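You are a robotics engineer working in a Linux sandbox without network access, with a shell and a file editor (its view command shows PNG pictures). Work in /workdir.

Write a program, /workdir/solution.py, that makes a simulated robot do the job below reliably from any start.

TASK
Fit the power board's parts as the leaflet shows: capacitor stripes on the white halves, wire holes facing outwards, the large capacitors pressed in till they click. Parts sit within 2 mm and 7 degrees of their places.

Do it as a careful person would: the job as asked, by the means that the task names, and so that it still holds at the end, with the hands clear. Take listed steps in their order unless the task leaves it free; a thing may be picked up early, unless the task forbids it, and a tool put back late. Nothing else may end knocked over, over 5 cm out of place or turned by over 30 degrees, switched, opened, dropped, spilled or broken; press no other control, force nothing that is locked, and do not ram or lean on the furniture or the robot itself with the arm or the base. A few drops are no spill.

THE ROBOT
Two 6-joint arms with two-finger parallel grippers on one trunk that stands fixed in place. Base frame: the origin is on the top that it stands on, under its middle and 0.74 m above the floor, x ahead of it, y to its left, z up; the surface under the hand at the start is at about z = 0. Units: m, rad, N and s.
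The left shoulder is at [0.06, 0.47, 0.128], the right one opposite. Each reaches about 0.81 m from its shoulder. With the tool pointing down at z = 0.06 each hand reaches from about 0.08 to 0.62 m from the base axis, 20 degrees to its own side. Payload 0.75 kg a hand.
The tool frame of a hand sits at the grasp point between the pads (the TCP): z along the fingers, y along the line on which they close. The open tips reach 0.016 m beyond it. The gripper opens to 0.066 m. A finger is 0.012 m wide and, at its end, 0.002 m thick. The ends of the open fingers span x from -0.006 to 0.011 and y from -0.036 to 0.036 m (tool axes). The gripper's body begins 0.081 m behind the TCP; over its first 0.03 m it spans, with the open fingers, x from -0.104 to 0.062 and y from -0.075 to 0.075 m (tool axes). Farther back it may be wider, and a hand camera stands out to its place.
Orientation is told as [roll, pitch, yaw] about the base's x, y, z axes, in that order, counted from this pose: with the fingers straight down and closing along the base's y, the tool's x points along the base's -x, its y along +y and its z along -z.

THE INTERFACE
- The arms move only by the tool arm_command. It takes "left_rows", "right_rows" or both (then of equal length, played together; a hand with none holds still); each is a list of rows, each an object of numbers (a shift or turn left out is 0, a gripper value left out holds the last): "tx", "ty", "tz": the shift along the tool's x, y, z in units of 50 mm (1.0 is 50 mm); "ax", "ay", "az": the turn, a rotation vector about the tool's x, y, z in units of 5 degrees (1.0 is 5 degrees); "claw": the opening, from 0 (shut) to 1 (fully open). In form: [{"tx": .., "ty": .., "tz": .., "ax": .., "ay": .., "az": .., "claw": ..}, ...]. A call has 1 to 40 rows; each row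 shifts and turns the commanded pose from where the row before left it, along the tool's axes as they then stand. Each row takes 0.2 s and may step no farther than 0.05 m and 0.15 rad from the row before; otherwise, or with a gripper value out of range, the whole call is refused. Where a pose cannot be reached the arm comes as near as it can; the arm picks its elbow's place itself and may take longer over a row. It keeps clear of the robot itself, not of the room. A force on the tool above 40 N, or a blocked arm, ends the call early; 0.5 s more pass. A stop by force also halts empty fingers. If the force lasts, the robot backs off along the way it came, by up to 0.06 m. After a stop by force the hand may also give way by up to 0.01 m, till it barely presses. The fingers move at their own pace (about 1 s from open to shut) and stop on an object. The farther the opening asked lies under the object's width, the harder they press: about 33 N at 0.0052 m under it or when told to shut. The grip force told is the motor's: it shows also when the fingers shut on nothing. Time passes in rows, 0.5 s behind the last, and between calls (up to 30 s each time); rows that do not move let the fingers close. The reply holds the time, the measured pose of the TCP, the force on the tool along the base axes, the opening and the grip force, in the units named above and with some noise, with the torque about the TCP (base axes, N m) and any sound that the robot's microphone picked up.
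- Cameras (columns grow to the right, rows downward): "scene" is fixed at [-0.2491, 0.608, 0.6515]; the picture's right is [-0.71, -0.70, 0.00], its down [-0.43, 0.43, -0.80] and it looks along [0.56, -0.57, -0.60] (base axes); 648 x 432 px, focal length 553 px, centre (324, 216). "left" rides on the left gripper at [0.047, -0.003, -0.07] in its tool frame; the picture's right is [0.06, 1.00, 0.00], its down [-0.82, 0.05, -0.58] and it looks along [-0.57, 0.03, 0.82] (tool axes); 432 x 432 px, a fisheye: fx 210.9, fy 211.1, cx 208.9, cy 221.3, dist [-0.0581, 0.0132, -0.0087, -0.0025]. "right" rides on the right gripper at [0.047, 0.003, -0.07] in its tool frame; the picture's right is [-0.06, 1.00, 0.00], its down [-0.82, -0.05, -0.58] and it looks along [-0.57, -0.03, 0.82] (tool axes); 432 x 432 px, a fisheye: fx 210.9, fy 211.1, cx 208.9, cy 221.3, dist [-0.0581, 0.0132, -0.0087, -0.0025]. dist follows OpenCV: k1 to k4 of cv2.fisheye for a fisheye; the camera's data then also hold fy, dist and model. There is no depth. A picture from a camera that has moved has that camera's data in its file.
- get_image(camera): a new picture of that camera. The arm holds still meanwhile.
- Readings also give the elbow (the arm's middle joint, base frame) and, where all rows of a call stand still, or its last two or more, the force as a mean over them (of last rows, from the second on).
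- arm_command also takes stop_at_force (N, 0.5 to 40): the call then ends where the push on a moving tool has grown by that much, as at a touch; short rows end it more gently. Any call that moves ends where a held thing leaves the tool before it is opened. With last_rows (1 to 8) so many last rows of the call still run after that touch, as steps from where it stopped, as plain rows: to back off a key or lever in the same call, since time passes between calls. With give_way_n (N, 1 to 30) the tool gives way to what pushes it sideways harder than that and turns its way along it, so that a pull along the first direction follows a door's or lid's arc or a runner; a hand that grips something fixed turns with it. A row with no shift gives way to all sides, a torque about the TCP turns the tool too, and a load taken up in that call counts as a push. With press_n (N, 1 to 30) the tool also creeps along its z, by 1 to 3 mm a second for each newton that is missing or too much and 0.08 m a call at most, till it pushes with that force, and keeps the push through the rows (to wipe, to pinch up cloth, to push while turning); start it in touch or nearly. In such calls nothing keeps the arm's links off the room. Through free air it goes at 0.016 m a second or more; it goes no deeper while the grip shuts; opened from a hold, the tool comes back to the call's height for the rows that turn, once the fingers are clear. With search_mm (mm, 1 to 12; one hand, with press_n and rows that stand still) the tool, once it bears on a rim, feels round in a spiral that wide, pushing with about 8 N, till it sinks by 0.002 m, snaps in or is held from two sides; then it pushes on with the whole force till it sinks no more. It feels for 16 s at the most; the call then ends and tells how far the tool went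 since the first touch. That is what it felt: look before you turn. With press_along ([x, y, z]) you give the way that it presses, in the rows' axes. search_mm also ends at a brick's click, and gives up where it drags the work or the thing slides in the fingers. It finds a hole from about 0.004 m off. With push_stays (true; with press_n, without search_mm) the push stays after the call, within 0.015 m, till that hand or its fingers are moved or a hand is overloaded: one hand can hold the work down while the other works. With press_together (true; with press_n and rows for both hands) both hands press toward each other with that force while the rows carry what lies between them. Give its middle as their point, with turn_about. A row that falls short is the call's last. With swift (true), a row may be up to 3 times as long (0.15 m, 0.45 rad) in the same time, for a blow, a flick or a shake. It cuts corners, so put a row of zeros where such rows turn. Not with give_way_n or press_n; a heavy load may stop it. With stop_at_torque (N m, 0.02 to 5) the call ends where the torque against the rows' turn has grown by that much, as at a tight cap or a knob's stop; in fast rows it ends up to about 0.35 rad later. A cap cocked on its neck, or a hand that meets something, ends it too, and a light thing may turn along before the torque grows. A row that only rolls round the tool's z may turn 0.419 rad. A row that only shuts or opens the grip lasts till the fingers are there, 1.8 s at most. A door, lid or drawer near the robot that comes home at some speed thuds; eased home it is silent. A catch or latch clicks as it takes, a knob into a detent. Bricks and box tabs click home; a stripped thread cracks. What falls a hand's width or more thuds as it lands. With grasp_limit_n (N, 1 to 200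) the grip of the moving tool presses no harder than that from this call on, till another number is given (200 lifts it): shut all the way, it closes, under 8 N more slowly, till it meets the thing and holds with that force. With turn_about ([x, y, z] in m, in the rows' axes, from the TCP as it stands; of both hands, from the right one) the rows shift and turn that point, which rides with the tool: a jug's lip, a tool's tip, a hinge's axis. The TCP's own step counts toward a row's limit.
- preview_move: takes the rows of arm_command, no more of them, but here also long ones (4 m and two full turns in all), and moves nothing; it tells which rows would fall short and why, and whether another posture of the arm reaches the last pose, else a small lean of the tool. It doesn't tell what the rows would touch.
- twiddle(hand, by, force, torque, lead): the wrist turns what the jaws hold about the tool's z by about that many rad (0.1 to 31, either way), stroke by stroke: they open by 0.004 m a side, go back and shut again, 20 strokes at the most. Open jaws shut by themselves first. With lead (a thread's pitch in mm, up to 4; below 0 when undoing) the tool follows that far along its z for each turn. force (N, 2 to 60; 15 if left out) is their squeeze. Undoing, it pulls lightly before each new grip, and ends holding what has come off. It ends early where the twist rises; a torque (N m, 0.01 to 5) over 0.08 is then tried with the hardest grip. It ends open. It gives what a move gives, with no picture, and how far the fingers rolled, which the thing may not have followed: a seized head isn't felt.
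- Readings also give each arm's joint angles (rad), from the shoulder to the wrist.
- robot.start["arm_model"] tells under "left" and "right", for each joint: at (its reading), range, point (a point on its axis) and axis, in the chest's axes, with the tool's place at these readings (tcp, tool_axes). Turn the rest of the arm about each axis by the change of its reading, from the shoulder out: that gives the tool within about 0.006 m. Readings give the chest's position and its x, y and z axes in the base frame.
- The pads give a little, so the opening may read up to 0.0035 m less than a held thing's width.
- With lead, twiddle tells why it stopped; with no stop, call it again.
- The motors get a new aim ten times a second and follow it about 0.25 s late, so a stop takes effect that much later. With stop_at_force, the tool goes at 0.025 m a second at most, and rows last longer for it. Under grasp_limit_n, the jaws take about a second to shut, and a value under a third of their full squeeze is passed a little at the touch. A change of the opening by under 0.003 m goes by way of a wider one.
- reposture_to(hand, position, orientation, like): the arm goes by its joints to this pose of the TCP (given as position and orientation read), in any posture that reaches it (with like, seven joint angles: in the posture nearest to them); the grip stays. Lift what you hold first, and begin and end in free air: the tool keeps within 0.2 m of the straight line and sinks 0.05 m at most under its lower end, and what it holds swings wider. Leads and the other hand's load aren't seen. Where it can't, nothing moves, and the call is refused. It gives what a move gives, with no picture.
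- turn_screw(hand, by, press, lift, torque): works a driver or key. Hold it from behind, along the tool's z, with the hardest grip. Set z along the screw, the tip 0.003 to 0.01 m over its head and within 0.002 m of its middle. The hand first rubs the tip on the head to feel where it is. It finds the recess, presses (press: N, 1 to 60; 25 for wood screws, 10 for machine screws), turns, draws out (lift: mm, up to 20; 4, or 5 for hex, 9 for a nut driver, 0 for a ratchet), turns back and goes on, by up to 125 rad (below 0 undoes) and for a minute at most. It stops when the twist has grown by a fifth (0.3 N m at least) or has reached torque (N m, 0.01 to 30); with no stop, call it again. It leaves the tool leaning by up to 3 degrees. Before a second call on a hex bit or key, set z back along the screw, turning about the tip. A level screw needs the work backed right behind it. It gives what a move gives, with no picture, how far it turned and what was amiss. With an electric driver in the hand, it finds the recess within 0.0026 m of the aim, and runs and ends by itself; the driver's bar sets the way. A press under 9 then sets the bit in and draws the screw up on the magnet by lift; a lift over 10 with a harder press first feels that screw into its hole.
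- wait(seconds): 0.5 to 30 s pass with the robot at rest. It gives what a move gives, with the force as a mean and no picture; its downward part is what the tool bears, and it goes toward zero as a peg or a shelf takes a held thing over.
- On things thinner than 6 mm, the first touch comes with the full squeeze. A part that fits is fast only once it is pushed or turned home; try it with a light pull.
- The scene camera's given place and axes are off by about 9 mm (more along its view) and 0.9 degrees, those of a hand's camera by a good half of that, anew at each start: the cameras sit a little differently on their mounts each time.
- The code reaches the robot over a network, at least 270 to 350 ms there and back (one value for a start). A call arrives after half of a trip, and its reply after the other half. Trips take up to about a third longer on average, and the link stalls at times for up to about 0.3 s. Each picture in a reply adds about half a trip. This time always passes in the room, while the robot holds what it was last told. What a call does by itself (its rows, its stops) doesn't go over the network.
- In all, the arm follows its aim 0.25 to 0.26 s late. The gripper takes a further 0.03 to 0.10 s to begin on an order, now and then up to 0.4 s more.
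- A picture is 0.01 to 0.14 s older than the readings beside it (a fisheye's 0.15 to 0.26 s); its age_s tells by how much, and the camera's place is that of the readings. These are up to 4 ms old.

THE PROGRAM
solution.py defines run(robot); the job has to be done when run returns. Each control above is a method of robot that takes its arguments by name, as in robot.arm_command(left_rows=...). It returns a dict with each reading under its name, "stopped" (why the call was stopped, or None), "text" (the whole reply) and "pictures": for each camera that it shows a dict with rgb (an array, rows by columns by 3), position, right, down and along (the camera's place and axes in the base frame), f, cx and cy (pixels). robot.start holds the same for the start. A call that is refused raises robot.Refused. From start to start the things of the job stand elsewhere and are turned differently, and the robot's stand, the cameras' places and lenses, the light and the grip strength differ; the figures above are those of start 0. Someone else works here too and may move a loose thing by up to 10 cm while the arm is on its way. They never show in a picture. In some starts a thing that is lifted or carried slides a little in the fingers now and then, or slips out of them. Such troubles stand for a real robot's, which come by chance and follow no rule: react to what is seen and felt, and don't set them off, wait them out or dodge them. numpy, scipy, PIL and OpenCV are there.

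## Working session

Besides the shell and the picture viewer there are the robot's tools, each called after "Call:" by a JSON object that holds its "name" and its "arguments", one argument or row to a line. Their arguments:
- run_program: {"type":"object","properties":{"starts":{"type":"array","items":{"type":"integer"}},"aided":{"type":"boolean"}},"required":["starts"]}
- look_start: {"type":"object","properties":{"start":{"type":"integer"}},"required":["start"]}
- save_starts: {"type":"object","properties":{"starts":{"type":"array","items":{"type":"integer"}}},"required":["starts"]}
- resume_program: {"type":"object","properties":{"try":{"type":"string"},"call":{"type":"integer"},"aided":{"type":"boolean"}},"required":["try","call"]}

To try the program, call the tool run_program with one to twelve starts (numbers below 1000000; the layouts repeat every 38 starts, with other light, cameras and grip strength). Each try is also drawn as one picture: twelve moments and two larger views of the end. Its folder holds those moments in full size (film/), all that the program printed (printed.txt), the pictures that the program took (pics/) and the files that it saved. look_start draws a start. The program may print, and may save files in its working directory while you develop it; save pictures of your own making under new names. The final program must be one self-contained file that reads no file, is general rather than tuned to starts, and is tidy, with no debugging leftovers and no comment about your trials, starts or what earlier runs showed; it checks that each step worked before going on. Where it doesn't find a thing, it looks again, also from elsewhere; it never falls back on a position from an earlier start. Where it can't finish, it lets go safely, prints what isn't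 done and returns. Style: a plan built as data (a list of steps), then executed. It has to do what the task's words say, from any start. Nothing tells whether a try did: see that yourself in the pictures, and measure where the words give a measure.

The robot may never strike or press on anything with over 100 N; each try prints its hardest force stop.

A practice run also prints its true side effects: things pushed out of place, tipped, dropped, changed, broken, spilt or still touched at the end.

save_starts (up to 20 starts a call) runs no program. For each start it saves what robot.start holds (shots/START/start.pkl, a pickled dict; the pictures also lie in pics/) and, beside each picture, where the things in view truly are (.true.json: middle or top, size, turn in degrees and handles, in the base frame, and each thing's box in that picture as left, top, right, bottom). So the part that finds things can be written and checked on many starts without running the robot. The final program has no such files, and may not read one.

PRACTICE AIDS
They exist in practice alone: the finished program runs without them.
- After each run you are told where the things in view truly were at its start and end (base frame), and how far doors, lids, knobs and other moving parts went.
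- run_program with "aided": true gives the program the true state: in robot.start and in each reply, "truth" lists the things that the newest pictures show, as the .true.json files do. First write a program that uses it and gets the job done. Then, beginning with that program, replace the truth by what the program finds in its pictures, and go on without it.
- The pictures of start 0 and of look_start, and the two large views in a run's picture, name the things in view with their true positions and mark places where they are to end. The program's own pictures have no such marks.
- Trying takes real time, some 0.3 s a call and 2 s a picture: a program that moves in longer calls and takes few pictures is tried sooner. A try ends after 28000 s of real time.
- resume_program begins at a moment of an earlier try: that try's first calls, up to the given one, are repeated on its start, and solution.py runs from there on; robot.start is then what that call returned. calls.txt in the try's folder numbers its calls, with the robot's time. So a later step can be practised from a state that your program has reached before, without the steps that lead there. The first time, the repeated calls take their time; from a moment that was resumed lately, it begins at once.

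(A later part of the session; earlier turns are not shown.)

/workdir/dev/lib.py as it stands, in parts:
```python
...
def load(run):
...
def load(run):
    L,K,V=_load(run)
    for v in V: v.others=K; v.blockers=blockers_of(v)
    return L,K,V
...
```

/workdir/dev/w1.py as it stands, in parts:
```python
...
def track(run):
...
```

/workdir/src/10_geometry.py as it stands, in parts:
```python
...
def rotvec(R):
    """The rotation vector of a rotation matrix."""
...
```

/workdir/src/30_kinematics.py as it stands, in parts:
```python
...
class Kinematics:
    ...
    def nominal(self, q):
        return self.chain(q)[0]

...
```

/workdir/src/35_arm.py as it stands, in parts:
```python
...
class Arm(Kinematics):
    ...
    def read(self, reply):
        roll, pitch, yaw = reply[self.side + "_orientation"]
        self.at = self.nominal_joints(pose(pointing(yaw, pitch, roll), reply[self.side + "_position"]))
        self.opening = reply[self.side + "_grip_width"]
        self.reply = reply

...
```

```bash
cd /workdir; cat src/70_handling* src/75_fitting* dev/mk.sh dev/j1.py dev/rec.py dev/hooks.py dev/lib.py dev/e9.py
```

```text
# ---------------------------------------------------------------- handling a part

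ROLLS = np.array([-135, -45, 45, 135]) * DEG
ROLLING_HAND = column(118, (-145, -84)) + column(84, (-225, -62)) + prism(
    rectangle((-45, 45), (-45, 45), -64), rectangle((-30, 30), (-30, 30), 20))


def meeting_options():
    """Costs, places and turns for two hands that meet, the best first."""
    options = [((swing / 50) ** 2 + (lean / 40) ** 2 + (tip / 25) ** 2 + ((z - 0.1) / 0.07) ** 2 + 8 * dx,
                np.array([dx, 0, z]), rz(swing * DEG) @ ry(lean * DEG) @ rx(tip * DEG))
               for swing in (0, 20, -20, 40, -40, 60, -60) for lean in (0, 22, -22, 45, -45, 90, -90, 180)
               for tip in (0, 15, -15) for z in (0.1, 0.135, 0.18, 0.25) for dx in (0, 0.04, 0.12)]
    return sorted(options, key=lambda option: option[0])


MEETINGS = meeting_options()


def same_spin(seen, before):
    """A round part's pose, turned about its own axis to lie as near as it can to an earlier one."""
    R = seen[:3, :3].T @ before[:3, :3]
    return seen @ pose(rz(np.arctan2(R[1, 0] - R[0, 1], R[0, 0] + R[1, 1])))


class Hands(Bench):
    """Picks parts up, looks at them in the hand and passes them on."""

    @staticmethod
    def where(part):
        return part.holder.here() @ part.pose if part.holder else part.pose

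    def spot(self, arm, part):
        """The pose of a part right before the fingers, as this arm's camera sees it."""
        kind, before = part.kind, self.where(part)
        view, centre = self.look(arm), moved(before, part.kind.middle)
        glimpse = Glimpse(view, centre, kind.radius + 0.018, 0.1 * MM, blockers=self.solids(None, part))
        doubt = [0.05] * 3 + [0.004] * 3 if part.holder else [0.03, 0.03, 0.1, 0.004, 0.004, 0.0012]
        fits = Fits(kind, [glimpse], before[:3, :3], centre, doubt).shake(8, 0.05, 0.002)
        fits.scan(disc(0.007, 0.001) @ glimpse.axes.T, 8).draw(3, 2).shake(4, 0.04, 0.001).draw(2, 1.5, 1.2, 1).rank(1, 1)
        self.last = fits
        if fits.share[0] < 0.1:
            raise Trouble(f"the {kind.name} is no longer where it was")
        return same_spin(fits.pose(), before) if kind.round else fits.pose()

    def close_on(self, hold, part, grasp):
        """Brings a hand's fingers round a part, guided by its camera, and shuts them."""
        arm = hold.arm
        q = arm.reach(self.where(part) @ grasp @ STAND_OFF)
        if q is None:
            raise Trouble(f"the {arm.side} arm does not reach the {part.kind.name}")
        self.travel(arm, q, hold.opening, rest=2)
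        seen = self.spot(arm, part)
        tool = seen @ grasp
        near = tool @ shift(z=-0.004)
        self.move(arm, [tool @ shift(z=-0.028), near], rest=1)
        self.move(arm, [tool], rest=1)
        arm.settle(tool, within(2.5, 1.3, 1), tries=2)
        arm.grip(0.0)
        if not -0.0045 < arm.opening - hold.grasp.width < 0.002:
            self.let_go(arm, hold.opening)
            raise Trouble(f"the fingers missed the {part.kind.name}")
        return inverse(arm.here()) @ seen

    def move(self, arm, tools, step=0.012, **options):
        """Moves a tool in straight lines through these poses."""
        path = [q for a, b in zip([arm.here()] + tools, tools) for q in arm.straight_line(a, b, step)]
        if any(q is None for q in path):
            raise Trouble(f"the {arm.side} arm does not reach far enough")
        self.heed(arm, arm.follow(path, **options))

    def heed(self, arm, reply):
        if reply["stopped"]:
            raise Trouble(f"the {arm.side} arm was stopped: {reply['stopped']}")

    def let_go(self, arm, opening):
        """Opens the fingers and draws them back."""
        arm.grip(opening)
        self.move(arm, [arm.here() @ STAND_OFF], step=0.02)

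    def pick(self, hold, part, grasp):
        part.pose, part.holder = self.close_on(hold, part, grasp), hold.arm
        self.move(hold.arm, [LIFTED @ hold.arm.here()])

    def meeting(self, giver, relative, fit):
        """Postures for both arms in which the taker's tool has this pose in the giver's, and which fit accepts."""
        taker, a, b = self.other(giver), UP, relative[:3, 2]
        across = unit(a - b)
        down = unit(a + b + 1e-3 * np.cross(across, AXES[0] + AXES[1] / 3))
        own = np.stack([np.cross(across, down), across, down], 1)
        ideal = np.diag([-giver.sign, giver.sign, -1.0]) @ own.T
        ground = np.array([self.board[0, 3] - 0.125, 0, 0])
        scenery, best = self.scenery(), (np.inf, None)
        for cost, place, turned in MEETINGS:
            if cost >= best[0]:
                break
            tool = pose(turned @ ideal, ground + place)
            mine = giver.joints(tool)
            theirs = None if mine is None else taker.reach(tool @ relative)
            if theirs is not None:
                cost += strain(theirs) + fit(mine, theirs, scenery)
                best = min(best, (cost, (mine, theirs)), key=lambda option: option[0])
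        if not np.isfinite(best[0]):
            raise Trouble("the hands find no place to meet")
        return best[1]

    def inspect(self, part):
        """Measures how a part sits in the fingers, from the other camera's views of it as the wrist rolls."""
        giver, kind = part.holder, part.kind
        taker = self.other(giver)
        centre = UP * part.centre[2]
        R = ry(100 * DEG)
        relative = pose(R, centre - R @ (SIGHT * 0.115 + taker.mount[:3, 3]))

        def fit(mine, theirs, scenery):
            if np.any(mine[:5] < EASY_LOW[:5]) or np.any(mine[:5] > EASY_HIGH[:5]):
                return np.inf
            rolling = ROLLING_HAND + part.solids()
            room = min(clearance(giver, mine, rolling, scenery), clearance(taker, theirs, hand(FULL_OPENING), scenery))
            return strain(np.r_[mine[:5], 0]) if room > 0.012 else np.inf

        mine, theirs = self.meeting(giver, relative, fit)
        rolls = ROLLS[::1 if giver.at[5] < 0 else -1]
        self.travel(giver, np.r_[mine[:5], rolls[0]], rest=2)
        self.travel(taker, theirs, FULL_OPENING, rest=2)
        glimpses = [Glimpse(self.look(giver), part.centre, kind.radius + 0.02, 0.15 * MM, giver.here())]
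        for roll in rolls:
            if roll != rolls[0]:
                self.heed(giver, giver.follow(giver.joint_line(giver.at, np.r_[giver.at[:5], roll]), rest=2))
            glimpses.append(Glimpse(self.look(taker), part.centre, kind.radius + 0.022, 0.15 * MM, giver.here(), True))
        fits = fit_held(kind, glimpses, part.pose)
        self.last = fits
        if fits.share[0] < 0.15:
            raise Trouble(f"the {kind.name} does not show in the fingers")
        part.pose = fits.pose()

    def hand_over(self, hold, part, grasp):
        giver, taker = part.holder, hold.arm
        relative = part.pose @ grasp

        def fit(mine, theirs, scenery):
            tool = giver.tool(mine)
            back, away = taker.reach(tool @ relative @ STAND_OFF), giver.reach(tool @ STAND_OFF)
            if back is None or away is None or giver.reach(tool) is None:
                return np.inf
            carried = self.carried(giver), hand(hold.opening)
            room = min(clearance(giver, mine, carried[0], scenery), clearance(taker, theirs, carried[1], scenery),
                       clearance(giver, away, carried[0], scenery), clearance(taker, back, carried[1], scenery))
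            return strain(mine) if room > 0.012 else np.inf

        mine, theirs = self.meeting(giver, relative, fit)
        self.travel(giver, mine, rest=1)
        seen = self.close_on(hold, part, grasp)
        part.pose, part.holder = seen, taker
        self.let_go(giver, giver.opening + 0.01)


# ---------------------------------------------------------------- fitting a part to the board

PIN_TIPS = shift(z=-PIN_LENGTH * MM)


class Fitter(Hands):
    """Puts held parts into the board."""

    def push(self, arm, force, **options):
        """Presses the tool straight down."""
        along = (arm.nominal(arm.aim)[:3, :3].T @ -UP).tolist()
        return arm.send([STILL] * 5, press_n=force, press_along=along, **options)

    def insert(self, part, goal):
        arm, grasp = part.holder, inverse(part.pose)
        self.travel(arm, arm.reach(LIFTED @ goal @ grasp))
        hover = shift(z=PIN_LENGTH * MM + 0.003) @ goal
        self.move(arm, [hover @ grasp], rest=2)
        self.stage("hover", part, goal)
        arm.settle(hover @ PIN_TIPS, within(1.5, 0.5, 1.5), part.pose @ PIN_TIPS)
        self.stage("settled", part, goal)
        self.push(arm, 8)
        self.stage("pushed", part, goal)
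        if self.where(part)[2, 3] - goal[2, 3] > 0.003:
            self.push(arm, 10, search_mm=4)
            self.stage("searched", part, goal)
        self.push(arm, 25)
        self.stage("pressed", part, goal)
        part.pose, part.holder, part.place = self.where(part), None, goal
        self.let_go(arm, arm.opening + 0.007)
#!/bin/bash
cd /workdir/dev; cat ../src/*.py rec.py hooks.py "$@" > ../solution.py; python -c "import ast;ast.parse(open('/workdir/solution.py').read())"; date

def stage(self, what, part, goal):
    r = self.robot; a = part.holder; e = to_twist(inverse(goal) @ self.where(part) @ PIN_TIPS); s = ''
    if what == 'hover':
        v = self.look(a); cam, info, n = register_board(v, inverse(self.board) @ v.pose, 0.003)
        B = v.pose @ inverse(cam); s = 'board %d %s' % (n, (to_twist(inverse(goal) @ B @ inverse(self.board) @ goal) / np.repeat([DEG, MM], 3)).round(1))
    print(clock(r), '   ', what, (e[:3] / DEG).round(1), (e[3:] / MM + [0, 0, 6]).round(1), s, *(sounds(a.reply) if what in ('pushed', 'searched', 'pressed') else []), 'F%.0f' % a.reply[a.side + '_contact_force'][2])
Fitter.stage = stage
def main(r):
    c = Fitter(r); c.calibrate(); c.survey(); print(clock(r), 'survey', len(c.parts), 'cpu %.0f' % time.process_time())
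    r.extra['errors'] = {a.side: a.errors for a in c.arms}; r.extra['board'] = c.board
    for i, (name, *place) in enumerate(LEAFLET):
        goal = c.board @ place_pose(*place); goals = [goal] + [goal @ pose(rz(np.pi))] * (name in ('film capacitor', 'choke', 'buzzer')); part = None
        try:
            part = c.locate(name, sum(n == name for n, *_ in LEAFLET[i:]))
            if part.pose[2, 2] > 0.95 and c.blocks.gap(speck(part.centre)) < 0: print('wedged', name); part.place = 1; continue
            for _ in range(5):
                route = Route(c, part, goals); ch = route.find()
                if not ch: raise Trouble('no route')
                if part.holder is None:
                    print(clock(r), name, part.centre.round(3), 't%.0f' % (np.arccos(part.pose[2, 2]) / DEG), '%.2f' % part.certainty, *map(desc, ch))
                    c.pick(ch[0], part, route.spin @ ch[0].grasp.pose)
                elif len(ch) > 1: c.hand_over(ch[1], part, route.spin @ ch[1].grasp.pose)
                else: c.insert(part, route.placing(ch[0].arm, ch[0].grasp)[1]); break
                keep(r, 'spot', pack(c.last)); f = c.last; before = part.pose; c.inspect(part); keep(r, 'held', pack(c.last)); e = to_twist(part.pose @ shift(*part.kind.middle) @ inverse(before @ shift(*part.kind.middle)))
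                print(clock(r), '    spot %.2f' % f.share[0], (f.strayed[0, 3:6] / MM).round(1), 'held %.2f' % c.last.share[0], c.last.score[:2].round(), (e[:3] / DEG).round(), ((part.centre - moved(before, part.kind.middle)) / MM).round(1), 'sway', (c.last.strayed[0, 6:9] / MM).round(1))
            a = c.nearest_arm(goal[:3, 3]); r.tag = 'after'; c.look(a); t = true_of(r, name, goal[:3, 3]); r.tag = None
            if t: print('      true', ((np.array(t['centre']) - moved(goal, [0, 0, (KINDS[name].size[2] - 0.006) / 2])) / MM).round(), t['yaw'], t['tilt'])
        except Trouble as e:
            print(clock(r), 'TROUBLE', name, e)
            if hasattr(c, 'last'): keep(r, 'trouble', pack(c.last))
            for a in c.arms:
                if part and part.holder is a: a.grip(0.066); c.parts.remove(part)
    print('cpu %.0f' % time.process_time())

import pickle as _pickle
class Recorder:
    def __init__(s, robot): s._r = robot; s.start = robot.start; s.Refused = robot.Refused; s.log = []; s.last = robot.start; s.tag = None; s.extra = {}
    def __getattr__(s, name):
        def call(**k):
            rep = getattr(s._r, name)(**k); s.last = {**s.last, **rep}
            s.log.append(dict(kind='pic' if name == 'get_image' else name, args=k, rep=rep, cam=k.get('camera'), tag=s.tag)); return rep
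        return call
    def dump(s): _pickle.dump(dict(start=s.start, log=s.log, extra=s.extra), open('log.pkl', 'wb'))
np.set_printoptions(legacy="1.25",precision=3, suppress=True, linewidth=200)
def run(robot):
    r = Recorder(robot)
    try: main(r)
    finally: r.dump()

def sounds(rep): return [l for l in rep['text'].split('\n') if not l.startswith(('left', 'right', 'chest', 'clock', 'stopped in'))]
def keep(r, what, obj):
    r.extra.setdefault('kept', []).append((what, len(r.log), obj))
def pack(fits):
    return dict(kind=fits.kind.name, R=fits.R, centre=fits.centre, strayed=fits.strayed, firmness=fits.firmness, score=fits.score, share=fits.share, glimpses=[g.args for g in fits.glimpses])
_ginit = Glimpse.__init__
def _ginit2(self, view, centre, radius, slide, frame=np.eye(4), swayed=False, blockers=Solids()):
    _ginit(self, view, centre, radius, slide, frame, swayed, blockers); B = view.blockers + blockers
    self.args = (getattr(view, 'call', None), view.pose, (B.corners.astype(np.float32), B.normals.astype(np.float32)), centre, radius, slide, frame, swayed)
Glimpse.__init__ = _ginit2
_look = Arm.look
def _look2(self):
    v = _look(self); v.call = len(self.robot.log); self.robot.log[-1]['pose'] = v.pose; return v
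Arm.look = _look2
def true_of(r, name, near):
    for e in r.log[::-1]:
        if e['kind'] == 'pic':
            ts = [t for t in e['rep'].get('truth', []) if t['name'] == name]
            return min(ts, key=lambda t: np.linalg.norm(np.array(t['centre']) - near), default=None)
def clock(r): return '%4.0f' % r.last.get('clock', 0)
def desc(h): G = h.grasp.pose; return '%s(%.0f,%.0f,h%.0f)' % (h.arm.side[0], np.arccos(np.clip(-G[2, 2], -1, 1)) / DEG, np.arctan2(G[1, 1], G[0, 1]) / DEG % 180, moved(G, PAD)[2] / MM)
import glob as _g, os as _o
_o.environ.setdefault('OPENBLAS_NUM_THREADS','1')
for _f in sorted(_g.glob('/workdir/src/*.py')): exec(compile(open(_f).read(),_f,'exec'))
import sys,glob,json,pickle
sys.path.insert(0,'/workdir/tmp')
from mont import mont
from tr import truth
np.set_printoptions(precision=3,suppress=True,linewidth=200)
def save(name,im,k=1):
    if k!=1: im=cv2.resize(im,None,fx=k,fy=k,interpolation=cv2.INTER_CUBIC)
    cv2.imwrite('/workdir/tmp/'+name+'.png',np.ascontiguousarray(im[...,::-1] if im.ndim==3 else im))
def load_old(run):
    L=pickle.load(open(f'/workdir/runs/{run}/log.pkl','rb')); out=[]; last=L['start']
    K={h:Kinematics(h,L['start']) for h in SIDE}
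    for e in L['log']:
        if e['kind']=='pic':
            v=View(e['rep']['pictures'][e['cam']]); v.read=last; v.tag=e.get('tag'); v.truth=e['rep'].get('truth'); out.append(v); v.name=e['cam']
            if e['cam'] in K:
                v.arm=K[e['cam']]; v.joints=v.arm.nominal_joints(v.told@inverse(v.arm.told_mount)); v.opening=last[e['cam']+'_grip_width']
        else: last=e['rep']
    return L,K,out
def load(run):
    L=pickle.load(open(f'/workdir/runs/{run}/log.pkl','rb')); out=[]; last=L['start']
    K={h:Kinematics(h,L['start']) for h in SIDE}
    for h in K:
        if 'errors' in L['extra']: K[h].set_errors(L['extra']['errors'][h])
    for i,e in enumerate(L['log']):
        if e['kind']=='pic':
            v=View(e['rep']['pictures'][e['cam']]); v.read=last; v.tag=e.get('tag'); v.truth=e['rep'].get('truth'); out.append(v); v.name=e['cam']; v.call=i+1; v.hands=e.get('hands')
            if e['cam'] in K:
                v.arm=K[e['cam']]; v.joints=v.arm.nominal_joints(v.told@inverse(v.arm.told_mount)); v.opening=last[e['cam']+'_grip_width']; v.pose=v.arm.camera(v.joints)
        else: last=e['rep']
    return L,K,out
def gam(im,g=0.6): return np.clip((im/255.)**g*255,0,255).astype(np.uint8)
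def crop(v,c,half=0.035,n=300,camera=None):
    M=v.pose if camera is None else camera
    c=np.array(c,float); z=unit(c-M[:3,3]); x=unit(M[:3,0]-z*(z@M[:3,0])); y=np.cross(z,x)
    a,b=np.meshgrid(*[np.linspace(-half,half,n)]*2)
    uv=v.pixels(c+a[...,None]*x+b[...,None]*y,M).astype(np.float32)
    return cv2.remap(v.rgb,uv[...,0],uv[...,1],cv2.INTER_CUBIC)
def sheet(ims,cols,k=1): mont([np.ascontiguousarray(i[...,::-1]) for i in ims],k,cols)
def blockers_of(v):
    return fingers(round(v.opening,3)).at(v.arm.tool(v.joints)) if v.arm is not None else Solids()
def overlay(fits,n,i=0,k=3,plain=False):
    g=fits.glimpses[n]
    im=cv2.resize(gam(g.rgb),None,fx=k,fy=k,interpolation=cv2.INTER_CUBIC)
    if plain: return im
    import copy; f=copy.copy(fits); f.keep([i])
    _,R,eyes=f.stance(n); P,D,Ln,sorts,seen=f.kind.model.outline(eyes)
    X=(P-eyes[:,None])@R.transpose(0,2,1); uv,free=g.project(X)
    for p,s,t in zip(uv[0],(seen&free)[0],sorts[0]):
        if s: cv2.circle(im,tuple(int(x) for x in ((p+0.5)*k-0.5)*16),int(6*k),[(0,255,0),(255,0,0),(255,255,0),(0,255,255)][t],-1,cv2.LINE_AA,4)
    return im
def close_sets(runs=(7,11,21,22,23,25,4,36)):
    for run in runs:
        L,K,V=load(f'016_start{run}'); T={}
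        for v in V:
            for t in v.truth or []: T[(t['name'],tuple(t['centre']))]=t
        for t in L['start']['truth']: T[(t['name'],tuple(t['centre']))]=t
        for tag in dict.fromkeys(v.tag for v in V if isinstance(v.tag,tuple)):
            yield run,T[tag],[v for v in V if v.tag==tag],[v for v in V if v.tag in('survey','cal')]
def explain(f,i=0):
    import copy; f=copy.copy(f); f.keep([i]); s='prior %.0f'%-(f.firmness*f.strayed**2).sum()
    for n,g in enumerate(f.glimpses):
        h,_,uv,nr,lk,l,sort=g.edge_points(*f.stance(n)); _,d,w=g.pair(uv,nr,lk); fo=w*np.exp(-d**2)
        h,uv,c,a=g.surface_points(*f.stance(n)); x,y=np.rint(uv).astype(int).T
        s+=' |'+''.join(' %s %.0f/%.0f'%('FCMP'[j],(fo*l)[sort==j].sum(),l[sort==j].sum()) for j in range(4))+' col %.0f/%.0f'%((a*g.matches[c,y,x]).sum(),(a*TELLING[c]).sum())
    print('%.0f'%f.score[0],s,(f.strayed[0,9:]/MM).round(1))
def blockers_of(v):
    if v.arm is None: return Solids()
    B=(fingers(round(v.opening,3))+PALM[[0,2,3]]).at(v.arm.tool(v.joints))
    for h,(M,o,q) in (v.hands or {}).items():
        if h!=v.name: B=B+together(v.others[h].bodies(q,hand(round(o,3))))
    return B+POST+together(k.base for k in v.others.values())+v.arm.bodies(v.joints,Solids())[1]
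_load=load
def load(run):
    L,K,V=_load(run)
    for v in V: v.others=K; v.blockers=blockers_of(v)
    return L,K,V
def kept(run):
    L,K,V=load(run); by={v.call:v for v in V}; out=[]
    for what,call,p in L['extra'].get('kept',[]):
        if not isinstance(p,dict) or 'glimpses' not in p: continue
        def make(p=p):
            G=[]
            for c,P,B,centre,radius,slide,frame,swayed in p['glimpses']:
                v=by[c]; v.pose=P; v.blockers=Solids(*B); G.append(Glimpse(v,centre,radius,slide,frame,swayed)); G[-1].view=v
            f=Fits(KINDS[p['kind']],G,p['R'],p['centre'],[1]*6); f.strayed,f.firmness,f.score,f.share=p['strayed'],p['firmness'],p['score'],p['share']; return f
        out.append((what,by[p['glimpses'][0][0]].read['clock'],p['kind'],make))
    return L,K,V,out
def fit(im,n=260): return cv2.resize(im,(n,n),interpolation=cv2.INTER_AREA)
HALF = {'film capacitor': (13, 5.5), 'buzzer': (9, 9), 'screw terminal': (11.5, 6), 'choke': (10, 10), 'small capacitor': (8, 8), 'power relay': (6.5, 14.5), 'transformer': (20.5, 17.5), 'heat sink': (17.5, 6.5), 'large capacitor': (12.5, 12.5)}
def about(p, R): return shift(*p) @ pose(R) @ shift(*-np.array(p))
def main(r):
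    x = X(r); L, R = x.arms['left'], x.arms['right']
    x.calibrate()
    seen = {(t['name'], round(t['centre'][0], 2), round(t['centre'][1], 2)): t for e in [dict(rep=r.start)] + r.log for t in e['rep'].get('truth', []) if t['name'] in PINS and t['foot_top_z'][0] > 0.004}
    for t in seen.values():
        name, near = t['name'], np.array(t['centre'][:2]); a = L if near[1] > 0 else R; o = x.other(a)
        if name == 'buzzer': continue
        x.go(a, pose(pointing(), (*(near - [0.02, 0]), 0.13)), rest=1); r.tag = ('look', name); a.look(); a.read(r.wait(seconds=0.5))
        P, t = x.true(name, near); Hh = t['size'][2] - 0.0055
        def blocks(): return [b for b in r.last['truth'] if 'parts block' in b['name'] and (b['centre'][1] > 0) == (near[1] > 0)]
        def state(what):
            t = x.true(name, near)[1]; T = a.reply[a.side + '_wrist_torque']; print('  ', what, 'z%.0f' % (t['centre'][2] * 1e3), 't', t.get('tilt'), [('%.0f' % (b['centre'][2] * 1e3), b['tilt']) for b in blocks()], 'F', a.reply[a.side + '_contact_force'][2], 'T%.2f' % np.hypot(*T[:2]), a.opening, a.reply['stopped'] or '')
        best = None; AMP = 30 * DEG
        F = P; half = HALF[name][0] * MM
        S = [shift(z=(0.0015 * i + 0.003 * abs(np.sin(t)) * 2)) @ about((0, 0, -0.001), ry(t)) for i in range(6) for t in np.linspace(AMP * (-1) ** (i + 1) * (i > 0), AMP * (-1) ** i, 9)[1:]]
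        for k in (90, -90):
            G = pose(pointing(k * DEG), (0, 0, Hh + 0.016 - min(Hh - 0.005, 0.026))) @ shift(x=-0.004)
            qs = [a.reach(F @ M @ G) for M in [np.eye(4), shift(z=0.04)] + S[:16]]
            if all(q is not None for q in qs):
                obs = x.leaf + TABLE.at(shift(z=0.012)) + box((-120, 120), (-72, 72), (-22, 6)).at(x.C.board); c = min(clearance(a, q, hand(2 * half), obs) for q in qs)
                score = min(c, 0.002) - 0.0001 * np.abs(np.diff(qs, axis=0)).sum()
                if not best or score > best[0]: best = (score, G, c, qs)
        print(name, near, t['yaw'], best and round(best[2], 3))
        if not best: continue
        G = best[1]; T = F @ G; op = 2 * half + 0.018; hold = None
        if a is R and blocks():
            b = blocks()[0]; B = x.W @ pose(rz(b['yaw'] * DEG), b['centre']); hb = np.array(b['size'][:2]) / 2; p = moved(inverse(B), P[:3, 3])[:2]
            things = together([box((-20, 20), (-20, 20), (0, t['foot_top_z'][1] * 1e3)).at(shift(*t['centre'][:2])) for t in r.last['truth'] if t['name'] in PINS]) + box((-120, 120), (-72, 72), (-22, 6)).at(x.C.board)
            obs = TABLE + things + x.leaf + together([together(a.bodies(q, hand(2 * half))) for q in (best[3][0], best[3][1], best[3][9], best[3][17])])
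            for v in np.linspace(-1, 1, 15) * (hb[1] - 0.015):
                h = np.array([0, v]); lever = min((hb[1] - v) / max(hb[1] - p[1], 1e-3), (hb[1] + v) / max(hb[1] + p[1], 1e-3))
                if hold and lever < hold[0]: continue
                tip = moved(B, [0, v, 0.006]); d = tip - o.shoulder; az = np.arctan2(d[1], d[0]) - o.sign * np.pi / 2
                for tilt, roll, dz in itertools.product((35, 45, 50), (0, 90, -90), (0, 20, -20)):
                    H = slanted(o.side, tilt, roll, tip, az / DEG + dz) @ shift(x=-0.005, z=-0.016); qo = o.reach(H)
                    if qo is not None and o.reach(shift(z=0.02) @ H) is not None and clearance(o, qo, hand(0.0), obs) > 0.004 and (not hold or lever > hold[0]): hold = (lever, H, tilt, roll); break
            print('  hold', hold and (round(hold[0], 2), hold[2:]))
        x.go(a, shift(z=0.045) @ T, low=False, opening=op, rest=1); x.line(a, T, rest=1); a.settle(T, within(2, 1.2, 1.5), tries=2); a.grip(0); a.look(); state('grasped')
        if hold:
            H = hold[1]; way = find_way(o, o.reach(shift(z=0.02) @ H), hand(0.0), x.obstacles(o, False) + things); o.grip(0); o.follow(way); x.line(o, shift(z=0.002) @ H, rest=1)
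            o.read(r.arm_command(**{o.side + '_rows': [STILL] * 12}, press_n=20, press_along=(H[:3, :3].T @ -UP).tolist(), push_stays=True)); print('  pressed', o.reply[o.side + '_contact_force'], (o.here() - H)[:3, 3] * 1e3, sounds(o.reply)); a.look()
        for i in range(6):
            a.follow([a.joints(F @ M @ G) for M in S[8 * i:8 * i + 8]], free=False, rest=1); state('stroke %d' % i)
        x.line(a, shift(z=0.008) @ T, free=False); x.line(a, shift(z=0.018) @ T, step=0.004, free=False, rest=1); state('lifted')
        done = not any(b['centre'][2] > 0.0075 or b['tilt'] > 1 for b in blocks()); D = T
        if hold: o.take_aim(); x.line(o, shift(z=0.03) @ H, free=False); x.park(o); o.grip(0.066)
        if done:
            D = shift(z=0.05) @ T; x.line(a, D); D[:2, 3] = (0.1, near[1] * 0.6); D[2, 3] = T[2, 3]
            if a.reach(D) is not None: x.go(a, shift(z=0.04) @ D, low=False); x.line(a, D)
            else: D = shift(z=0.01) @ T; x.line(a, D)
        else: x.line(a, T, free=False)
        a.grip(op); x.line(a, shift(z=0.06) @ D); x.park(a)
```

View /workdir/start0/pics/000_scene.png

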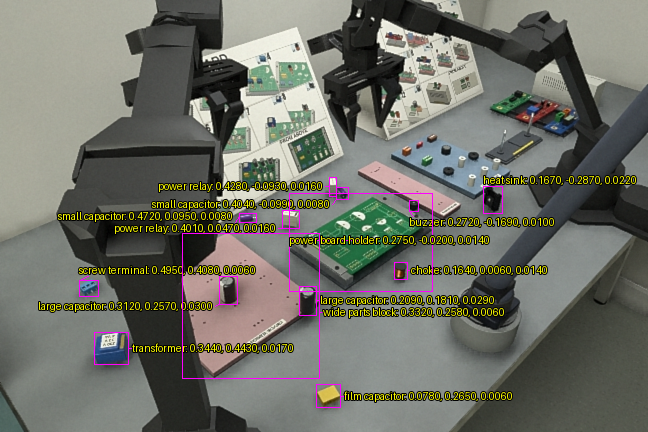

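```bash
cd /workdir; cat dev/e5.py | head -60; ls runs | tr '\n' ' '; for d in runs/013_* runs/014_*; do echo == $d; cut -c1-170 $d/printed.txt | head -24; done
```

```text
def main(r):
    arms = {h: Arm(h, r) for h in SIDE}; L, R = arms['left'], arms['right']
    C, W = calibrate(r, arms, ['left', 'right'])
    ST = np.array([0.22, 0, 0.3])
    def true(name, near, src=None):
        t = min([t for t in (src or r.last['truth']) if t['name'] == name], key=lambda t: np.linalg.norm(np.array(t['centre']) - near))
        return W @ pose(rz(t['yaw'] * DEG), np.array(t['centre']) + [0, 0, 0.0055 - t['size'][2] / 2]), t
    def blocks(): return [(t['name'][:4], t['centre'], t['yaw'], t.get('tilt')) for t in r.last['truth'] if 'parts block' in t['name']]
    def eye(a, target, tilt, roll, d):
        M = slanted(a.side, tilt, roll, (0, 0, 0)); Cm = M @ a.mount
        return shift(*(target - Cm[:3, 2] * d - Cm[:3, 3])) @ M
    # outline
    r.tag = 'outline'
    for roll in (180, 90, 0):
        jgo(L, slanted('left', 45, roll, (0.22, 0, 0.2)), via=0, opening=0.03, rest=2)
        for d, z in ((0.2, -0.04), (0.14, -0.015)):
            if d < 0.15 and roll == 0: continue
            jgo(R, eye(R, moved(L.here(), [0, 0, z]), 10, 0, d), via=0, rest=2); R.look()
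        jgo(R, eye(R, moved(L.here(), [0, 0, 0]), 10, 0, 0.25), via=0)
    park(R); park(L)
    def pick(a, name, near, gy, depth, slot):
        P, t = true(name, near, r.start['truth']); Hh = t['size'][2] - 0.0055; S = C.board @ place_pose(*LEAFLET[slot][1:])
        opts = [pose(pointing((gy + k) * DEG), (0, 0, Hh + 0.016 - depth)) for k in (0, 180)]
        opts = [G for G in opts if okq(a.joints(P @ G)) and okq(a.joints(S @ G))]
        G = min(opts, key=lambda G: abs(a.joints(S @ G)[5]) + abs(a.joints(P @ G)[5]))
        jgo(a, shift(z=depth + 0.012) @ P @ G, opening=0.055, rest=1); r.tag = ('pre', name); a.look(); lgo(a, P @ G, rest=1)
        e0 = to_twist(inverse(P @ G) @ a.here()) * 1e3; t0 = r.last['clock']
        ok = a.settle(P @ G, within(1.5, 1.0, 1.5)); print(name, 'grasp err', e0, ok, to_twist(inverse(P @ G) @ a.here()) * 1e3, '%.1f s' % (r.last['clock'] - t0))
        a.grip(0); print('  width', a.opening, blocks())
        for z in (4, 8, 14, 22):
            lgo(a, shift(z=z * MM) @ P @ G, step=0.003, free=False); print('  lift %.1f' % ((a.here()[2, 3] - (P @ G)[2, 3]) * 1e3), true(name, P[:3, 3])[1]['centre'], true(name, P[:3, 3])[1].get('tilt'), blocks(), a.reply[a.side + '_contact_force'], sounds(a.reply))
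        r.tag = ('held', name); a.look()
        if any(b[1][2] > 0.007 for b in blocks()):
            print('  BLOCK LIFTED'); lgo(a, P @ G, free=False); a.grip(0.06); lgo(a, shift(z=0.06) @ P @ G); return None, None, None
        return P, G, S
    def inspect(a, o, G, name):
        r.tag = ('inspect', name); foot = inverse(G)[:3, 3]
        for k, (tilt, roll, ot, oroll) in enumerate(((60, 90, 30, 0), (60, 180, 30, 0), (60, 180, 45, 0), (75, 180, 70, 180), (75, 90, 70, 180))):
            M = slanted(a.side, tilt, roll, ST)
            if k in (0, 3):
                if k: lgo(o, shift(y=0.13 * SIDE[o.side]) @ o.here(), step=0.03)
                jgo(o, shift(y=0.13 * SIDE[o.side]) @ eye(o, moved(M, foot), ot, oroll, 0.12), via=0, opening=0.066)
            jgo(a, M, via=0.15, rest=1); jgo(o, eye(o, moved(a.here(), foot), ot, oroll, 0.115), via=0, rest=2); o.look()
            if sounds(o.reply): print(sounds(o.reply))
        a.look(); lgo(o, shift(y=0.13 * SIDE[o.side]) @ o.here(), step=0.03)
    def insert(a, S, name, press):
        jgo(a, shift(z=0.03) @ S @ G, via=0.12, rest=2); r.tag = ('hover', name); a.look(); a.read(r.wait(seconds=0.5))
        P, t = true(name, S[:3, 3]); held = inverse(a.here()) @ P; print('  held', to_twist(G @ held) * 1e3, t.get('tilt'))
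        def err():
            E = inverse(S) @ a.here() @ held; return np.r_[E[:3, 3] * 1e3, rotvec(E[:3, :3]) / DEG]
        for off in [(0, 0)] + [(q * np.cos(w), q * np.sin(w)) for q, n in ((1.3, 6), (2.5, 10)) for w in np.arange(n) * 2 * np.pi / n]:
            T = S @ shift(off[0] * MM + 0.0007, off[1] * MM, 0.0055); t0 = r.last['clock']
            lgo(a, shift(z=0.006) @ T @ inverse(held), step=0.005, rest=1); e0 = err()
            ok = a.settle(T, within(1.5, 0.45, 0.45), held, loose=(1,)); e1 = err()
            q = a.at.copy(); dz = (a.tool(q + [0, 1e-3, 0, 0, 0, 0]) @ held)[2, 3] - (a.tool(q) @ held)[2, 3]
            drop = (T[2, 3] - 0.0045 - (a.here() @ held)[2, 3]) / dz * 1e-3
            a.follow([q + [0, drop * k / 4, 0, 0, 0, 0] for k in range(1, 5)], rest=1, free=False)
            print('  ', np.round(off, 1), 'hover', e0[:3], ok, e1[:3], 'end', err(), '%.1f s' % (r.last['clock'] - t0), sounds(a.reply))
            if err()[2] < 3.5: break
        else: return
003_start5 004_start0 005_start0 006_start0 007_start0 008_start0 008_start10 008_start9 009_start0 009_start9 010_start0 010_start9 011_start0 012_start0 012_start4 012_start5 012_start6 013_start0 013_start4 013_start5 013_start6 014_start4 014_start5 014_start6 014_start9 015_start29 015_start4 015_start5 015_start6 016_start11 016_start21 016_start22 016_start23 016_start25 016_start36 016_start4 016_start7 017_start21 017_start25 018_start21 018_start25 019_start1 019_start2 019_start3 019_start4 019_start5 019_start6 020_start1 020_start2 020_start3 == runs/013_start0
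left [ 0.27 -0.03] True
left 7 [ 0.28 -0.02]
right [ 0.27 -0.02] True
right 7 [ 0.27 -0.02]
large capacitor lever (np.float64(0.34894772572980304), (35, -90))
   grasped [0.209, 0.18, 0.029] 2 [([0.332, 0.258, 0.006], 0)] 7.3 1.6 0.0235 []
   held down [0.209, 0.18, 0.029] 2 [([0.332, 0.258, 0.006], 0)] 7.3 1.6 0.0235 []
   pull 3 0.2 [0.21, 0.181, 0.03] 2 [([0.333, 0.258, 0.007], 0)] -12.5 15.0 0.0235 []
   pull 6 1.3 [0.21, 0.182, 0.031] 2 [([0.334, 0.259, 0.007], 0)] -13.2 13.8 0.0235 []
   pull 9 3.3 [0.21, 0.183, 0.033] 1 [([0.334, 0.259, 0.008], 1)] -15.8 15.7 0.0235 []
   pull 12 6.3 [0.21, 0.183, 0.036] 1 [([0.334, 0.259, 0.009], 1)] -14.7 14.9 0.0235 []
   pull 16 10.2 [0.211, 0.183, 0.04] 1 [([0.334, 0.26, 0.011], 2)] -14.8 16.0 0.0235 []
   pull 20 14.6 [0.211, 0.184, 0.044] 1 [([0.334, 0.26, 0.012], 3)] -13.4 17.4 0.0235 []
   let go [0.211, 0.183, 0.048] 1 [([0.334, 0.259, 0.014], 4)] -13.4 17.4 0.0235 []
large capacitor lever (np.float64(0.11749328146866991), (35, -90))
   grasped [0.31, 0.26, 0.03] 0 [([0.331, 0.26, 0.006], 0)] -0.2 0.4 0.0235 []
   held down [0.309, 0.261, 0.031] 0 [([0.33, 0.261, 0.006], 0)] -0.2 0.4 0.0235 []
   pull 3 2.5 [0.31, 0.261, 0.031] 1 [([0.33, 0.261, 0.006], 0)] 6.3 16.7 0.0235 []
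   pull 6 3.7 [0.31, 0.261, 0.031] 2 [([0.33, 0.261, 0.007], 1)] -10.9 17.3 0.0235 []
   pull 9 4.6 [0.31, 0.261, 0.032] 1 [([0.33, 0.262, 0.007], 1)] -11.2 11.5 0.0235 []
   pull 12 6.5 [0.309, 0.262, 0.034] 2 [([0.329, 0.263, 0.009], 1)] -13.4 9.9 0.0235 []
   pull 16 10.2 [0.309, 0.262, 0.036] 3 [([0.328, 0.264, 0.011], 3)] -15.2 15.6 0.0235 []
   pull 20 13.5 [0.308, 0.262, 0.039] 4 [([0.328, 0.264, 0.013], 4)] -9.9 15.9 0.0235 []
   let go [0.31, 0.26, 0.042] 3 [([0.329, 0.262, 0.015], 3)] -9.9 15.9 0.0235 []
== runs/013_start4
left [0.28 0.  ] True
left 7 [ 0.28 -0.02]
right [ 0.27 -0.02] True
right 7 [ 0.28 -0.02]
Traceback (most recent call last):
  File "solution.py", line 747, in run
    try: main(r)
         ~~~~^^^
  File "solution.py", line 813, in main
    b = min(blocks(), key=lambda b: abs(b['centre'][1] - near[1])); B = x.W @ pose(rz(b['yaw'] * DEG), b['centre']); half = np.array(b['size'][:2]) / 2
ValueError: min() iterable argument is empty
== runs/013_start5
left [ 0.27 -0.03] True
left 7 [ 0.26 -0.03]
right [ 0.29 -0.03] True
right 7 [ 0.27 -0.02]
power relay lever None
small capacitor lever (np.float64(0.08121903165230988), (15, 0))
   grasped [0.248, 0.321, 0.023] 0 [([0.333, 0.257, 0.006], 0)] 2.9 0.4 0.0145 []
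   held down [0.248, 0.321, 0.022] 0 [] 2.9 0.4 0.0145 []
   pull 3 3.9 [0.248, 0.32, 0.027] 0 [] -9.6 6.0 0.0145 ['stops so far: 1, the hardest at 56 N']
   pull 6 6.2 [0.248, 0.32, 0.03] 0 [] -9.4 5.8 0.0145 ['stops so far: 1, the hardest at 56 N']
   pull 9 10.0 [0.248, 0.32, 0.033] 0 [] -9.2 7.1 0.0145 ['stops so far: 1, the hardest at 56 N']
   pull 12 12.5 [0.249, 0.32, 0.036] 0 [] -8.5 6.1 0.0145 ['stops so far: 1, the hardest at 56 N']
   let go [0.249, 0.32, 0.037] 1 [] -8.5 6.1 0.0145 ['stops so far: 1, the hardest at 56 N']
== runs/013_start6
left [ 0.25 -0.07] False
left [ 0.25 -0.07] False
Traceback (most recent call last):
  File "solution.py", line 747, in run
    try: main(r)
         ~~~~^^^
  File "solution.py", line 804, in main
    x.calibrate()
    ~~~~~~~~~~~^^
  File "solution.py", line 784, in calibrate
    b = C.board[:3, 3]; n = 1
        ^^^^^^^
AttributeError: 'NoneType' object has no attribute 'board'
== runs/014_start4
film capacitor [0.24 0.32] (180, np.float64(0.003896126904812027))
   grasped [0.24, 0.323, 0.019] 3 78.0 0.006 [([0.332, 0.257, 0.006], 0)] 6.0 0.025 
   pried [0.237, 0.321, 0.023] 14 99.0 0.007 [([0.333, 0.257, 0.006], 0)] 9.3 0.0265 
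   back [0.237, 0.327, 0.029] 23 99.0 0.012 [([0.332, 0.258, 0.006], 0)] -0.3 0.0255 
   lifted [0.237, 0.327, 0.045] 23 99.0 0.029 [([0.332, 0.258, 0.006], 0)] -3.4 0.0252 
heat sink [ 0.27 -0.24] (0, np.float64(0.01254860026743479))
   grasped [0.273, -0.237, 0.028] 0 6.0 0.006 [([0.343, -0.221, 0.006], 0)] -0.6 0.0348 
   pried [0.286, -0.24, 0.037] 5 9.0 0.014 [([0.355, -0.221, 0.012], 5)] 3.0 0.0408 
   back [0.27, -0.255, 0.04] 18 6.0 0.014 [] -6.3 0.0351 
   lifted [0.271, -0.254, 0.057] 16 7.0 0.031 [([0.344, -0.236, 0.057], 16)] -7.6 0.0348 
large capacitor [0.37 0.33] (0, np.float64(0.007777231988628619))
   grasped [0.37, 0.33, 0.03] 0 26.0 0.007 [([0.332, 0.258, 0.006], 0)] 4.5 0.0234 
   pried [0.375, 0.33, 0.034] 13 27.0 0.008 [([0.333, 0.257, 0.012], 3)] 0.1 0.0278 
   back [0.368, 0.329, 0.034] 7 26.0 0.009 [([0.331, 0.259, 0.007], 1)] -0.6 0.0255 
   lifted [0.367, 0.327, 0.047] 9 26.0 0.021 [([0.332, 0.257, 0.015], 5)] -8.2 0.0242 
== runs/014_start5
small capacitor [0.25 0.32] (0, np.float64(0.004020577627288861))
   grasped [0.248, 0.321, 0.023] 0 21.0 0.007 [([0.332, 0.257, 0.006], 0)] -0.3 0.0145 
   pried [0.251, 0.32, 0.023] 17 22.0 0.005 [([0.333, 0.257, 0.006], 0)] 1.3 0.0194 
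   back [0.242, 0.32, 0.024] 8 23.0 0.007 [([0.328, 0.261, 0.006], 0)] 9.1 0.0174 
   lifted [0.24, 0.317, 0.039] 9 22.0 0.022 [([0.328, 0.26, 0.016], 5)] -8.0 0.0151 
power relay [ 0.32 -0.23] (-90, np.float64(0.004941196448411692))
   grasped [0.316, -0.234, 0.023] 1 -127.0 0.007 [([0.358, -0.242, 0.006], 0)] -0.2 0.0278 
   pried [0.316, -0.229, 0.033] 37 -128.0 0.011 [([0.36, -0.244, 0.023], 36)] 0.4 0.0287 
   back [0.322, -0.234, 0.031] 5 -128.0 0.014 [([0.362, -0.242, 0.011], 2)] 0.6 0.0316 
   lifted [0.323, -0.239, 0.044] 9 -128.0 0.026 [([0.362, -0.247, 0.021], 6)] -6.2 0.0307 
== runs/014_start6
again -0.003945617675781221
buzzer [ 0.34 -0.27] (0, np.float64(0.0026618951313223983))
   grasped [0.342, -0.271, 0.016] 0 4.0 0.006 [([0.313, -0.284, 0.006], 0)] 2.6 0.0166 
   pried [0.346, -0.271, 0.02] 32 23.0 0.007 [([0.313, -0.284, 0.006], 0)] 5.9 0.0166 
   lifted [0.345, -0.268, 0.034] 32 23.0 0.02 [([0.313, -0.284, 0.006], 0)] -2.7 0.0166 
film capacitor [0.46 0.29] (0, np.float64(-0.0369860434006799))
   grasped [0.456, 0.29, 0.019] 1 119.0 0.006 [([0.336, 0.219, 0.006], 0)] 5.5 0.025 
   pried [0.456, 0.294, 0.022] 20 140.0 0.006 [([0.336, 0.219, 0.006], 0)] 2.0 0.0258 
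   back [0.463, 0.289, 0.023] 12 141.0 0.008 [([0.337, 0.218, 0.009], 1)] -2.0 0.0252 
   lifted [0.462, 0.288, 0.036] 12 141.0 0.021 [([0.337, 0.217, 0.015], 4)] -7.5 0.0252 
small capacitor [0.28 0.22] (180, np.float64(0.0030205906831380705))
   grasped [0.283, 0.218, 0.022] 0 180.0 0.006 [([0.337, 0.218, 0.006], 0)] 1.3 0.0153 
   pried [0.289, 0.215, 0.023] 18 -179.0 0.006 [([0.339, 0.215, 0.006], 0)] 2.4 0.0181 
   back [0.282, 0.215, 0.024] 7 -179.0 0.008 [([0.337, 0.217, 0.006], 0)] -0.8 0.0158 
   lifted [0.279, 0.216, 0.037] 14 -178.0 0.02 [([0.336, 0.217, 0.015], 4)] -10.0 0.0145 
large capacitor [0.39 0.21] (0, np.float64(0.01438276193787761))
   grasped [0.391, 0.212, 0.03] 2 121.0 0.007 [([0.336, 0.216, 0.006], 0)] 2.8 0.0235 
   pried [0.385, 0.217, 0.034] 19 121.0 0.007 [([0.336, 0.216, 0.008], 1)] -4.0 0.0252 
   back [0.4, 0.208, 0.037] 12 131.0 0.011 [([0.341, 0.215, 0.006], 0)] -0.7 0.0235 
   lifted [0.398, 0.208, 0.052] 12 131.0 0.026 [([0.341, 0.215, 0.006], 0)] -4.3 0.0235 
== runs/014_start9
power relay [ 0.26 -0.19] (-90, np.float64(0.001874868429247653))
   grasped [0.261, -0.192, 0.022] 0 153.0 0.007 [([0.315, -0.19, 0.006], 0)] 3.4 0.0278 
   pried [0.265, -0.187, 0.03] 17 156.0 0.011 [([0.319, -0.188, 0.015], 17)] 4.5 0.0299 
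   back [0.265, -0.2, 0.029] 16 160.0 0.01 [([0.318, -0.188, 0.014], 16)] -2.5 0.0296 
   lifted [0.265, -0.201, 0.046] 18 164.0 0.027 [([0.315, -0.185, 0.026], 17)] -7.2 0.0294 
large capacitor [0.45 0.32] (180, np.float64(-0.009844469630544583))
   grasped [0.445, 0.32, 0.03] 0 34.0 0.007 [([0.332, 0.258, 0.006], 0)] 2.6 0.0237 
   pried [0.437, 0.321, 0.031] 18 36.0 0.005 [([0.331, 0.259, 0.006], 0)] 5.5 0.026 
   back [0.446, 0.328, 0.035] 18 41.0 0.009 [([0.332, 0.258, 0.006], 0)] -0.9 0.0239 
   lifted [0.446, 0.329, 0.051] 18 41.0 0.024 [([0.332, 0.258, 0.006], 0)] -3.9 0.0239 
```

```bash
cd /workdir/dev; cat w1.py w8.py; cat g1.py
```

```text
exec(open('lib.py').read())
def track(run):
    L=pickle.load(open(f'/workdir/runs/{run}/log.pkl','rb')); K={h:Kinematics(h,L['start']) for h in SIDE}
    def at(h,rep):
        r,p,y=rep[h+'_orientation']; return K[h].nominal_joints(pose(pointing(y,p,r),rep[h+'_position']))
    aim={h:K[h].nominal(at(h,L['start'])) for h in SIDE}; last=L['start']; out=[]
    for i,e in enumerate(L['log']):
        if e['kind']=='pic': continue
        a=e['args']; rep=e['rep']
        if e['kind']=='reposture_to':
            h=a['hand']; r,p,y=a['orientation']; b=aim[h]; aim[h]=pose(pointing(y,p,r),a['position']); out.append(dict(i=i,h=h,kind='rep',a0=K[h].nominal_joints(b),a1=K[h].nominal_joints(aim[h]),q0=at(h,last),q1=at(h,rep),rep=rep,args=a,dt=rep['clock']-last['clock']))
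        elif e['kind']=='arm_command':
            for h in SIDE:
                if h+'_rows' in a:
                    b=aim[h]
                    for row in a[h+'_rows']:
                        aim[h]=aim[h]@from_twist(np.array([row.get(k,0) for k in ("ax","ay","az","tx","ty","tz")])*np.repeat([5*DEG,0.05],3))
                    out.append(dict(i=i,h=h,kind='press' if 'press_n' in a else 'cmd',a0=K[h].nominal_joints(b),a1=K[h].nominal_joints(aim[h]),q0=at(h,last),q1=at(h,rep),rep=rep,args=a,dt=rep['clock']-last['clock']))
        last=rep
    return L,K,out
if __name__=='__main__':
    L,K,T=track(sys.argv[1]); lo,hi=float(sys.argv[2]),float(sys.argv[3])
    np.set_printoptions(formatter={'float':lambda x:'%6.1f'%x})
    for t in T:
        if lo<=t['rep']['clock']<=hi:
            print('%6.1f'%t['rep']['clock'],t['h'][0],t['kind'][:3],'daim',(t['a1']-t['a0'])*1e3,'dq',(t['q1']-t['q0'])*1e3,'aim-q',(t['a1']-t['q1'])*1e3,np.array(t['rep'][t['h']+'_contact_force']))
exec(open('w1.py').read().split("if __name__")[0])
np.set_printoptions(formatter={'float':lambda x:'%5.0f'%x})
for run in ('018_start21','018_start25','017_start21','017_start25'):
    L,K,T=track(run); prev={}
    for t in T:
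        if t['kind']!='cmd': prev[t['h']]=0; continue
        k=K[t['h']]; d=apart(k.nominal(t['a1']),k.nominal(t['q1']+[0,-0.015,-0.006,0,0,0]))[0]*1e3
        if d-prev.get(t['h'],0)>9 and d>15: print(run,t['rep']['clock'],t['h'],'%.0f'%d,'q0',t['q0']*1e3,'q1',t['q1']*1e3,(t['a1']-t['q1'])*1e3,len(t['args'][t['h']+'_rows']),'dt %.1f'%t['dt'],t['rep']['stopped'])
        prev[t['h']]=d
from lib import *
class Fake:
    class Refused(Exception): pass
    def __init__(s,start): s.start=start
    def reposture_to(s,**k): raise s.Refused()
def scene(run):
    start,err,board,fix,P=pickle.load(open(f'/workdir/tmp/scene{run}.pkl','rb'))
    c=Cell(Fake(start)); c.fixtures=Solids(*fix); c.parts=[Part(KINDS[n],M) for n,M in P]
    for a in c.arms: a.set_errors(err[a.side])
    return c,board
def desc(h): G=h.grasp.pose; return '%s(lean %.0f, %s, h%.0f, %.1f)'%(h.arm.side[0],np.arccos(-G[2,2])/DEG,'%.0f'%(np.arctan2(G[1,1],G[0,1])/DEG%180),moved(G,PAD)[2]/MM,h.cost)
if __name__=='__main__':
  for run in [int(x) for x in sys.argv[1:]]:
    c,board=scene(run); print('start',run)
    for name,*place in LEAFLET:
        ps=[p for p in c.parts if p.kind.name==name and p.place is None]
        if not ps: continue
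        p=max(ps,key=lambda p:p.centre[1]); goal=board@place_pose(*place); goals=[goal]+[goal@pose(rz(np.pi))]*(name in('film capacitor','choke','buzzer'))
        t0=time.process_time(); r=Route(c,p,goals); ch=r.find()
        print('  %-16s'%name,p.centre.round(2),'tilt %3.0f'%(np.arccos(p.pose[2,2])/DEG),'->',goal[:2,3].round(2),'%.1f'%r.cost,' '.join(map(desc,ch)),'%.1fs'%(time.process_time()-t0))
        p.pose=goal; p.place=place
```

```bash
cd /workdir/dev; cat > w9.py <<'EOF'
exec(open('w1.py').read().split("if __name__")[0])
def jac(k,q):
    M=k.nominal(q); return np.stack([np.r_[(k.nominal(q+d)[:3,3]-M[:3,3]),rotvec(k.nominal(q+d)[:3,:3]@M[:3,:3].T)]/1e-6 for d in np.eye(6)*1e-6],1)
for run in ('018_start25','019_start2','020_start1'):
    L,K,T=track(run); X=[];Y=[];Q=[]
    for t in T:
        if t['kind']!='cmd' or t['rep']['stopped']: continue
        k=K[t['h']]; d=t['a1']-t['q1']
        if abs(d).max()>0.045: continue
        w=np.r_[t['rep'][t['h']+'_contact_force'],t['rep'][t['h']+'_wrist_torque']]
        X.append(d); Y.append(-jac(k,t['q1']).T@w); Q.append(k.load(t['q1']))
    X,Y,Q=map(np.array,(X,Y,Q)); print(run,len(X))
    for j in range(6):
        A=np.c_[X[:,j],np.ones(len(X)),Q]; w=np.ones(len(X))
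        for _ in range(8):
            c=np.linalg.lstsq(A*w[:,None],Y[:,j]*w,rcond=None)[0]; r=Y[:,j]-A@c; w=1/np.sqrt(1+(r/(2*np.median(abs(r))))**2)
        print(j+1,c,'res %.3f'%np.median(abs(r)),'sd %.3f'%Y[:,j].std())
EOF
python w9.py
```

```text
018_start25 441
1 [10.267  0.092  0.032 -0.128 -0.021] res 0.205 sd 0.380
2 [35.207  1.895  0.149 -1.687 -0.422] res 0.395 sd 0.922
3 [68.551  1.478 -0.307 -0.623 -0.745] res 0.560 sd 1.155
4 [ 5.959 -0.161  0.038  0.143  0.012] res 0.096 sd 0.174
5 [ 5.775 -0.298 -0.611  1.059 -0.265] res 0.375 sd 0.752
6 [ 1.028  0.012 -0.004 -0.007  0.019] res 0.024 sd 0.036
019_start2 271
1 [17.406  0.76  -0.009 -0.755 -3.253] res 0.174 sd 0.269
2 [16.669  9.327 -0.343 -8.971  9.583] res 0.418 sd 0.625
3 [159.938  12.077   1.398 -12.658  77.698] res 0.708 sd 1.335
4 [ 8.41   0.867  0.045 -0.925 -1.311] res 0.077 sd 0.113
5 [-91.401  18.805  -0.564 -18.393  43.481] res 0.701 sd 1.013
6 [ 0.25  -0.205 -0.004  0.213  0.403] res 0.013 sd 0.022
020_start1 68
1 [  94.173  144.643   -3.23  -143.999    9.192] res 0.110 sd 0.254
2 [  34.226 -157.028    2.709  157.867   62.817] res 0.287 sd 0.450
3 [  93.297  285.881   -8.396 -281.677  166.158] res 0.454 sd 0.842
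4 [-9.038 -8.297 -0.08   8.618 11.26 ] res 0.045 sd 0.101
5 [  485.782 -2416.588    53.838  2407.19   -389.152] res 0.236 sd 0.468
6 [ 1.3   -9.673  0.218  9.627 -1.811] res 0.012 sd 0.022
```

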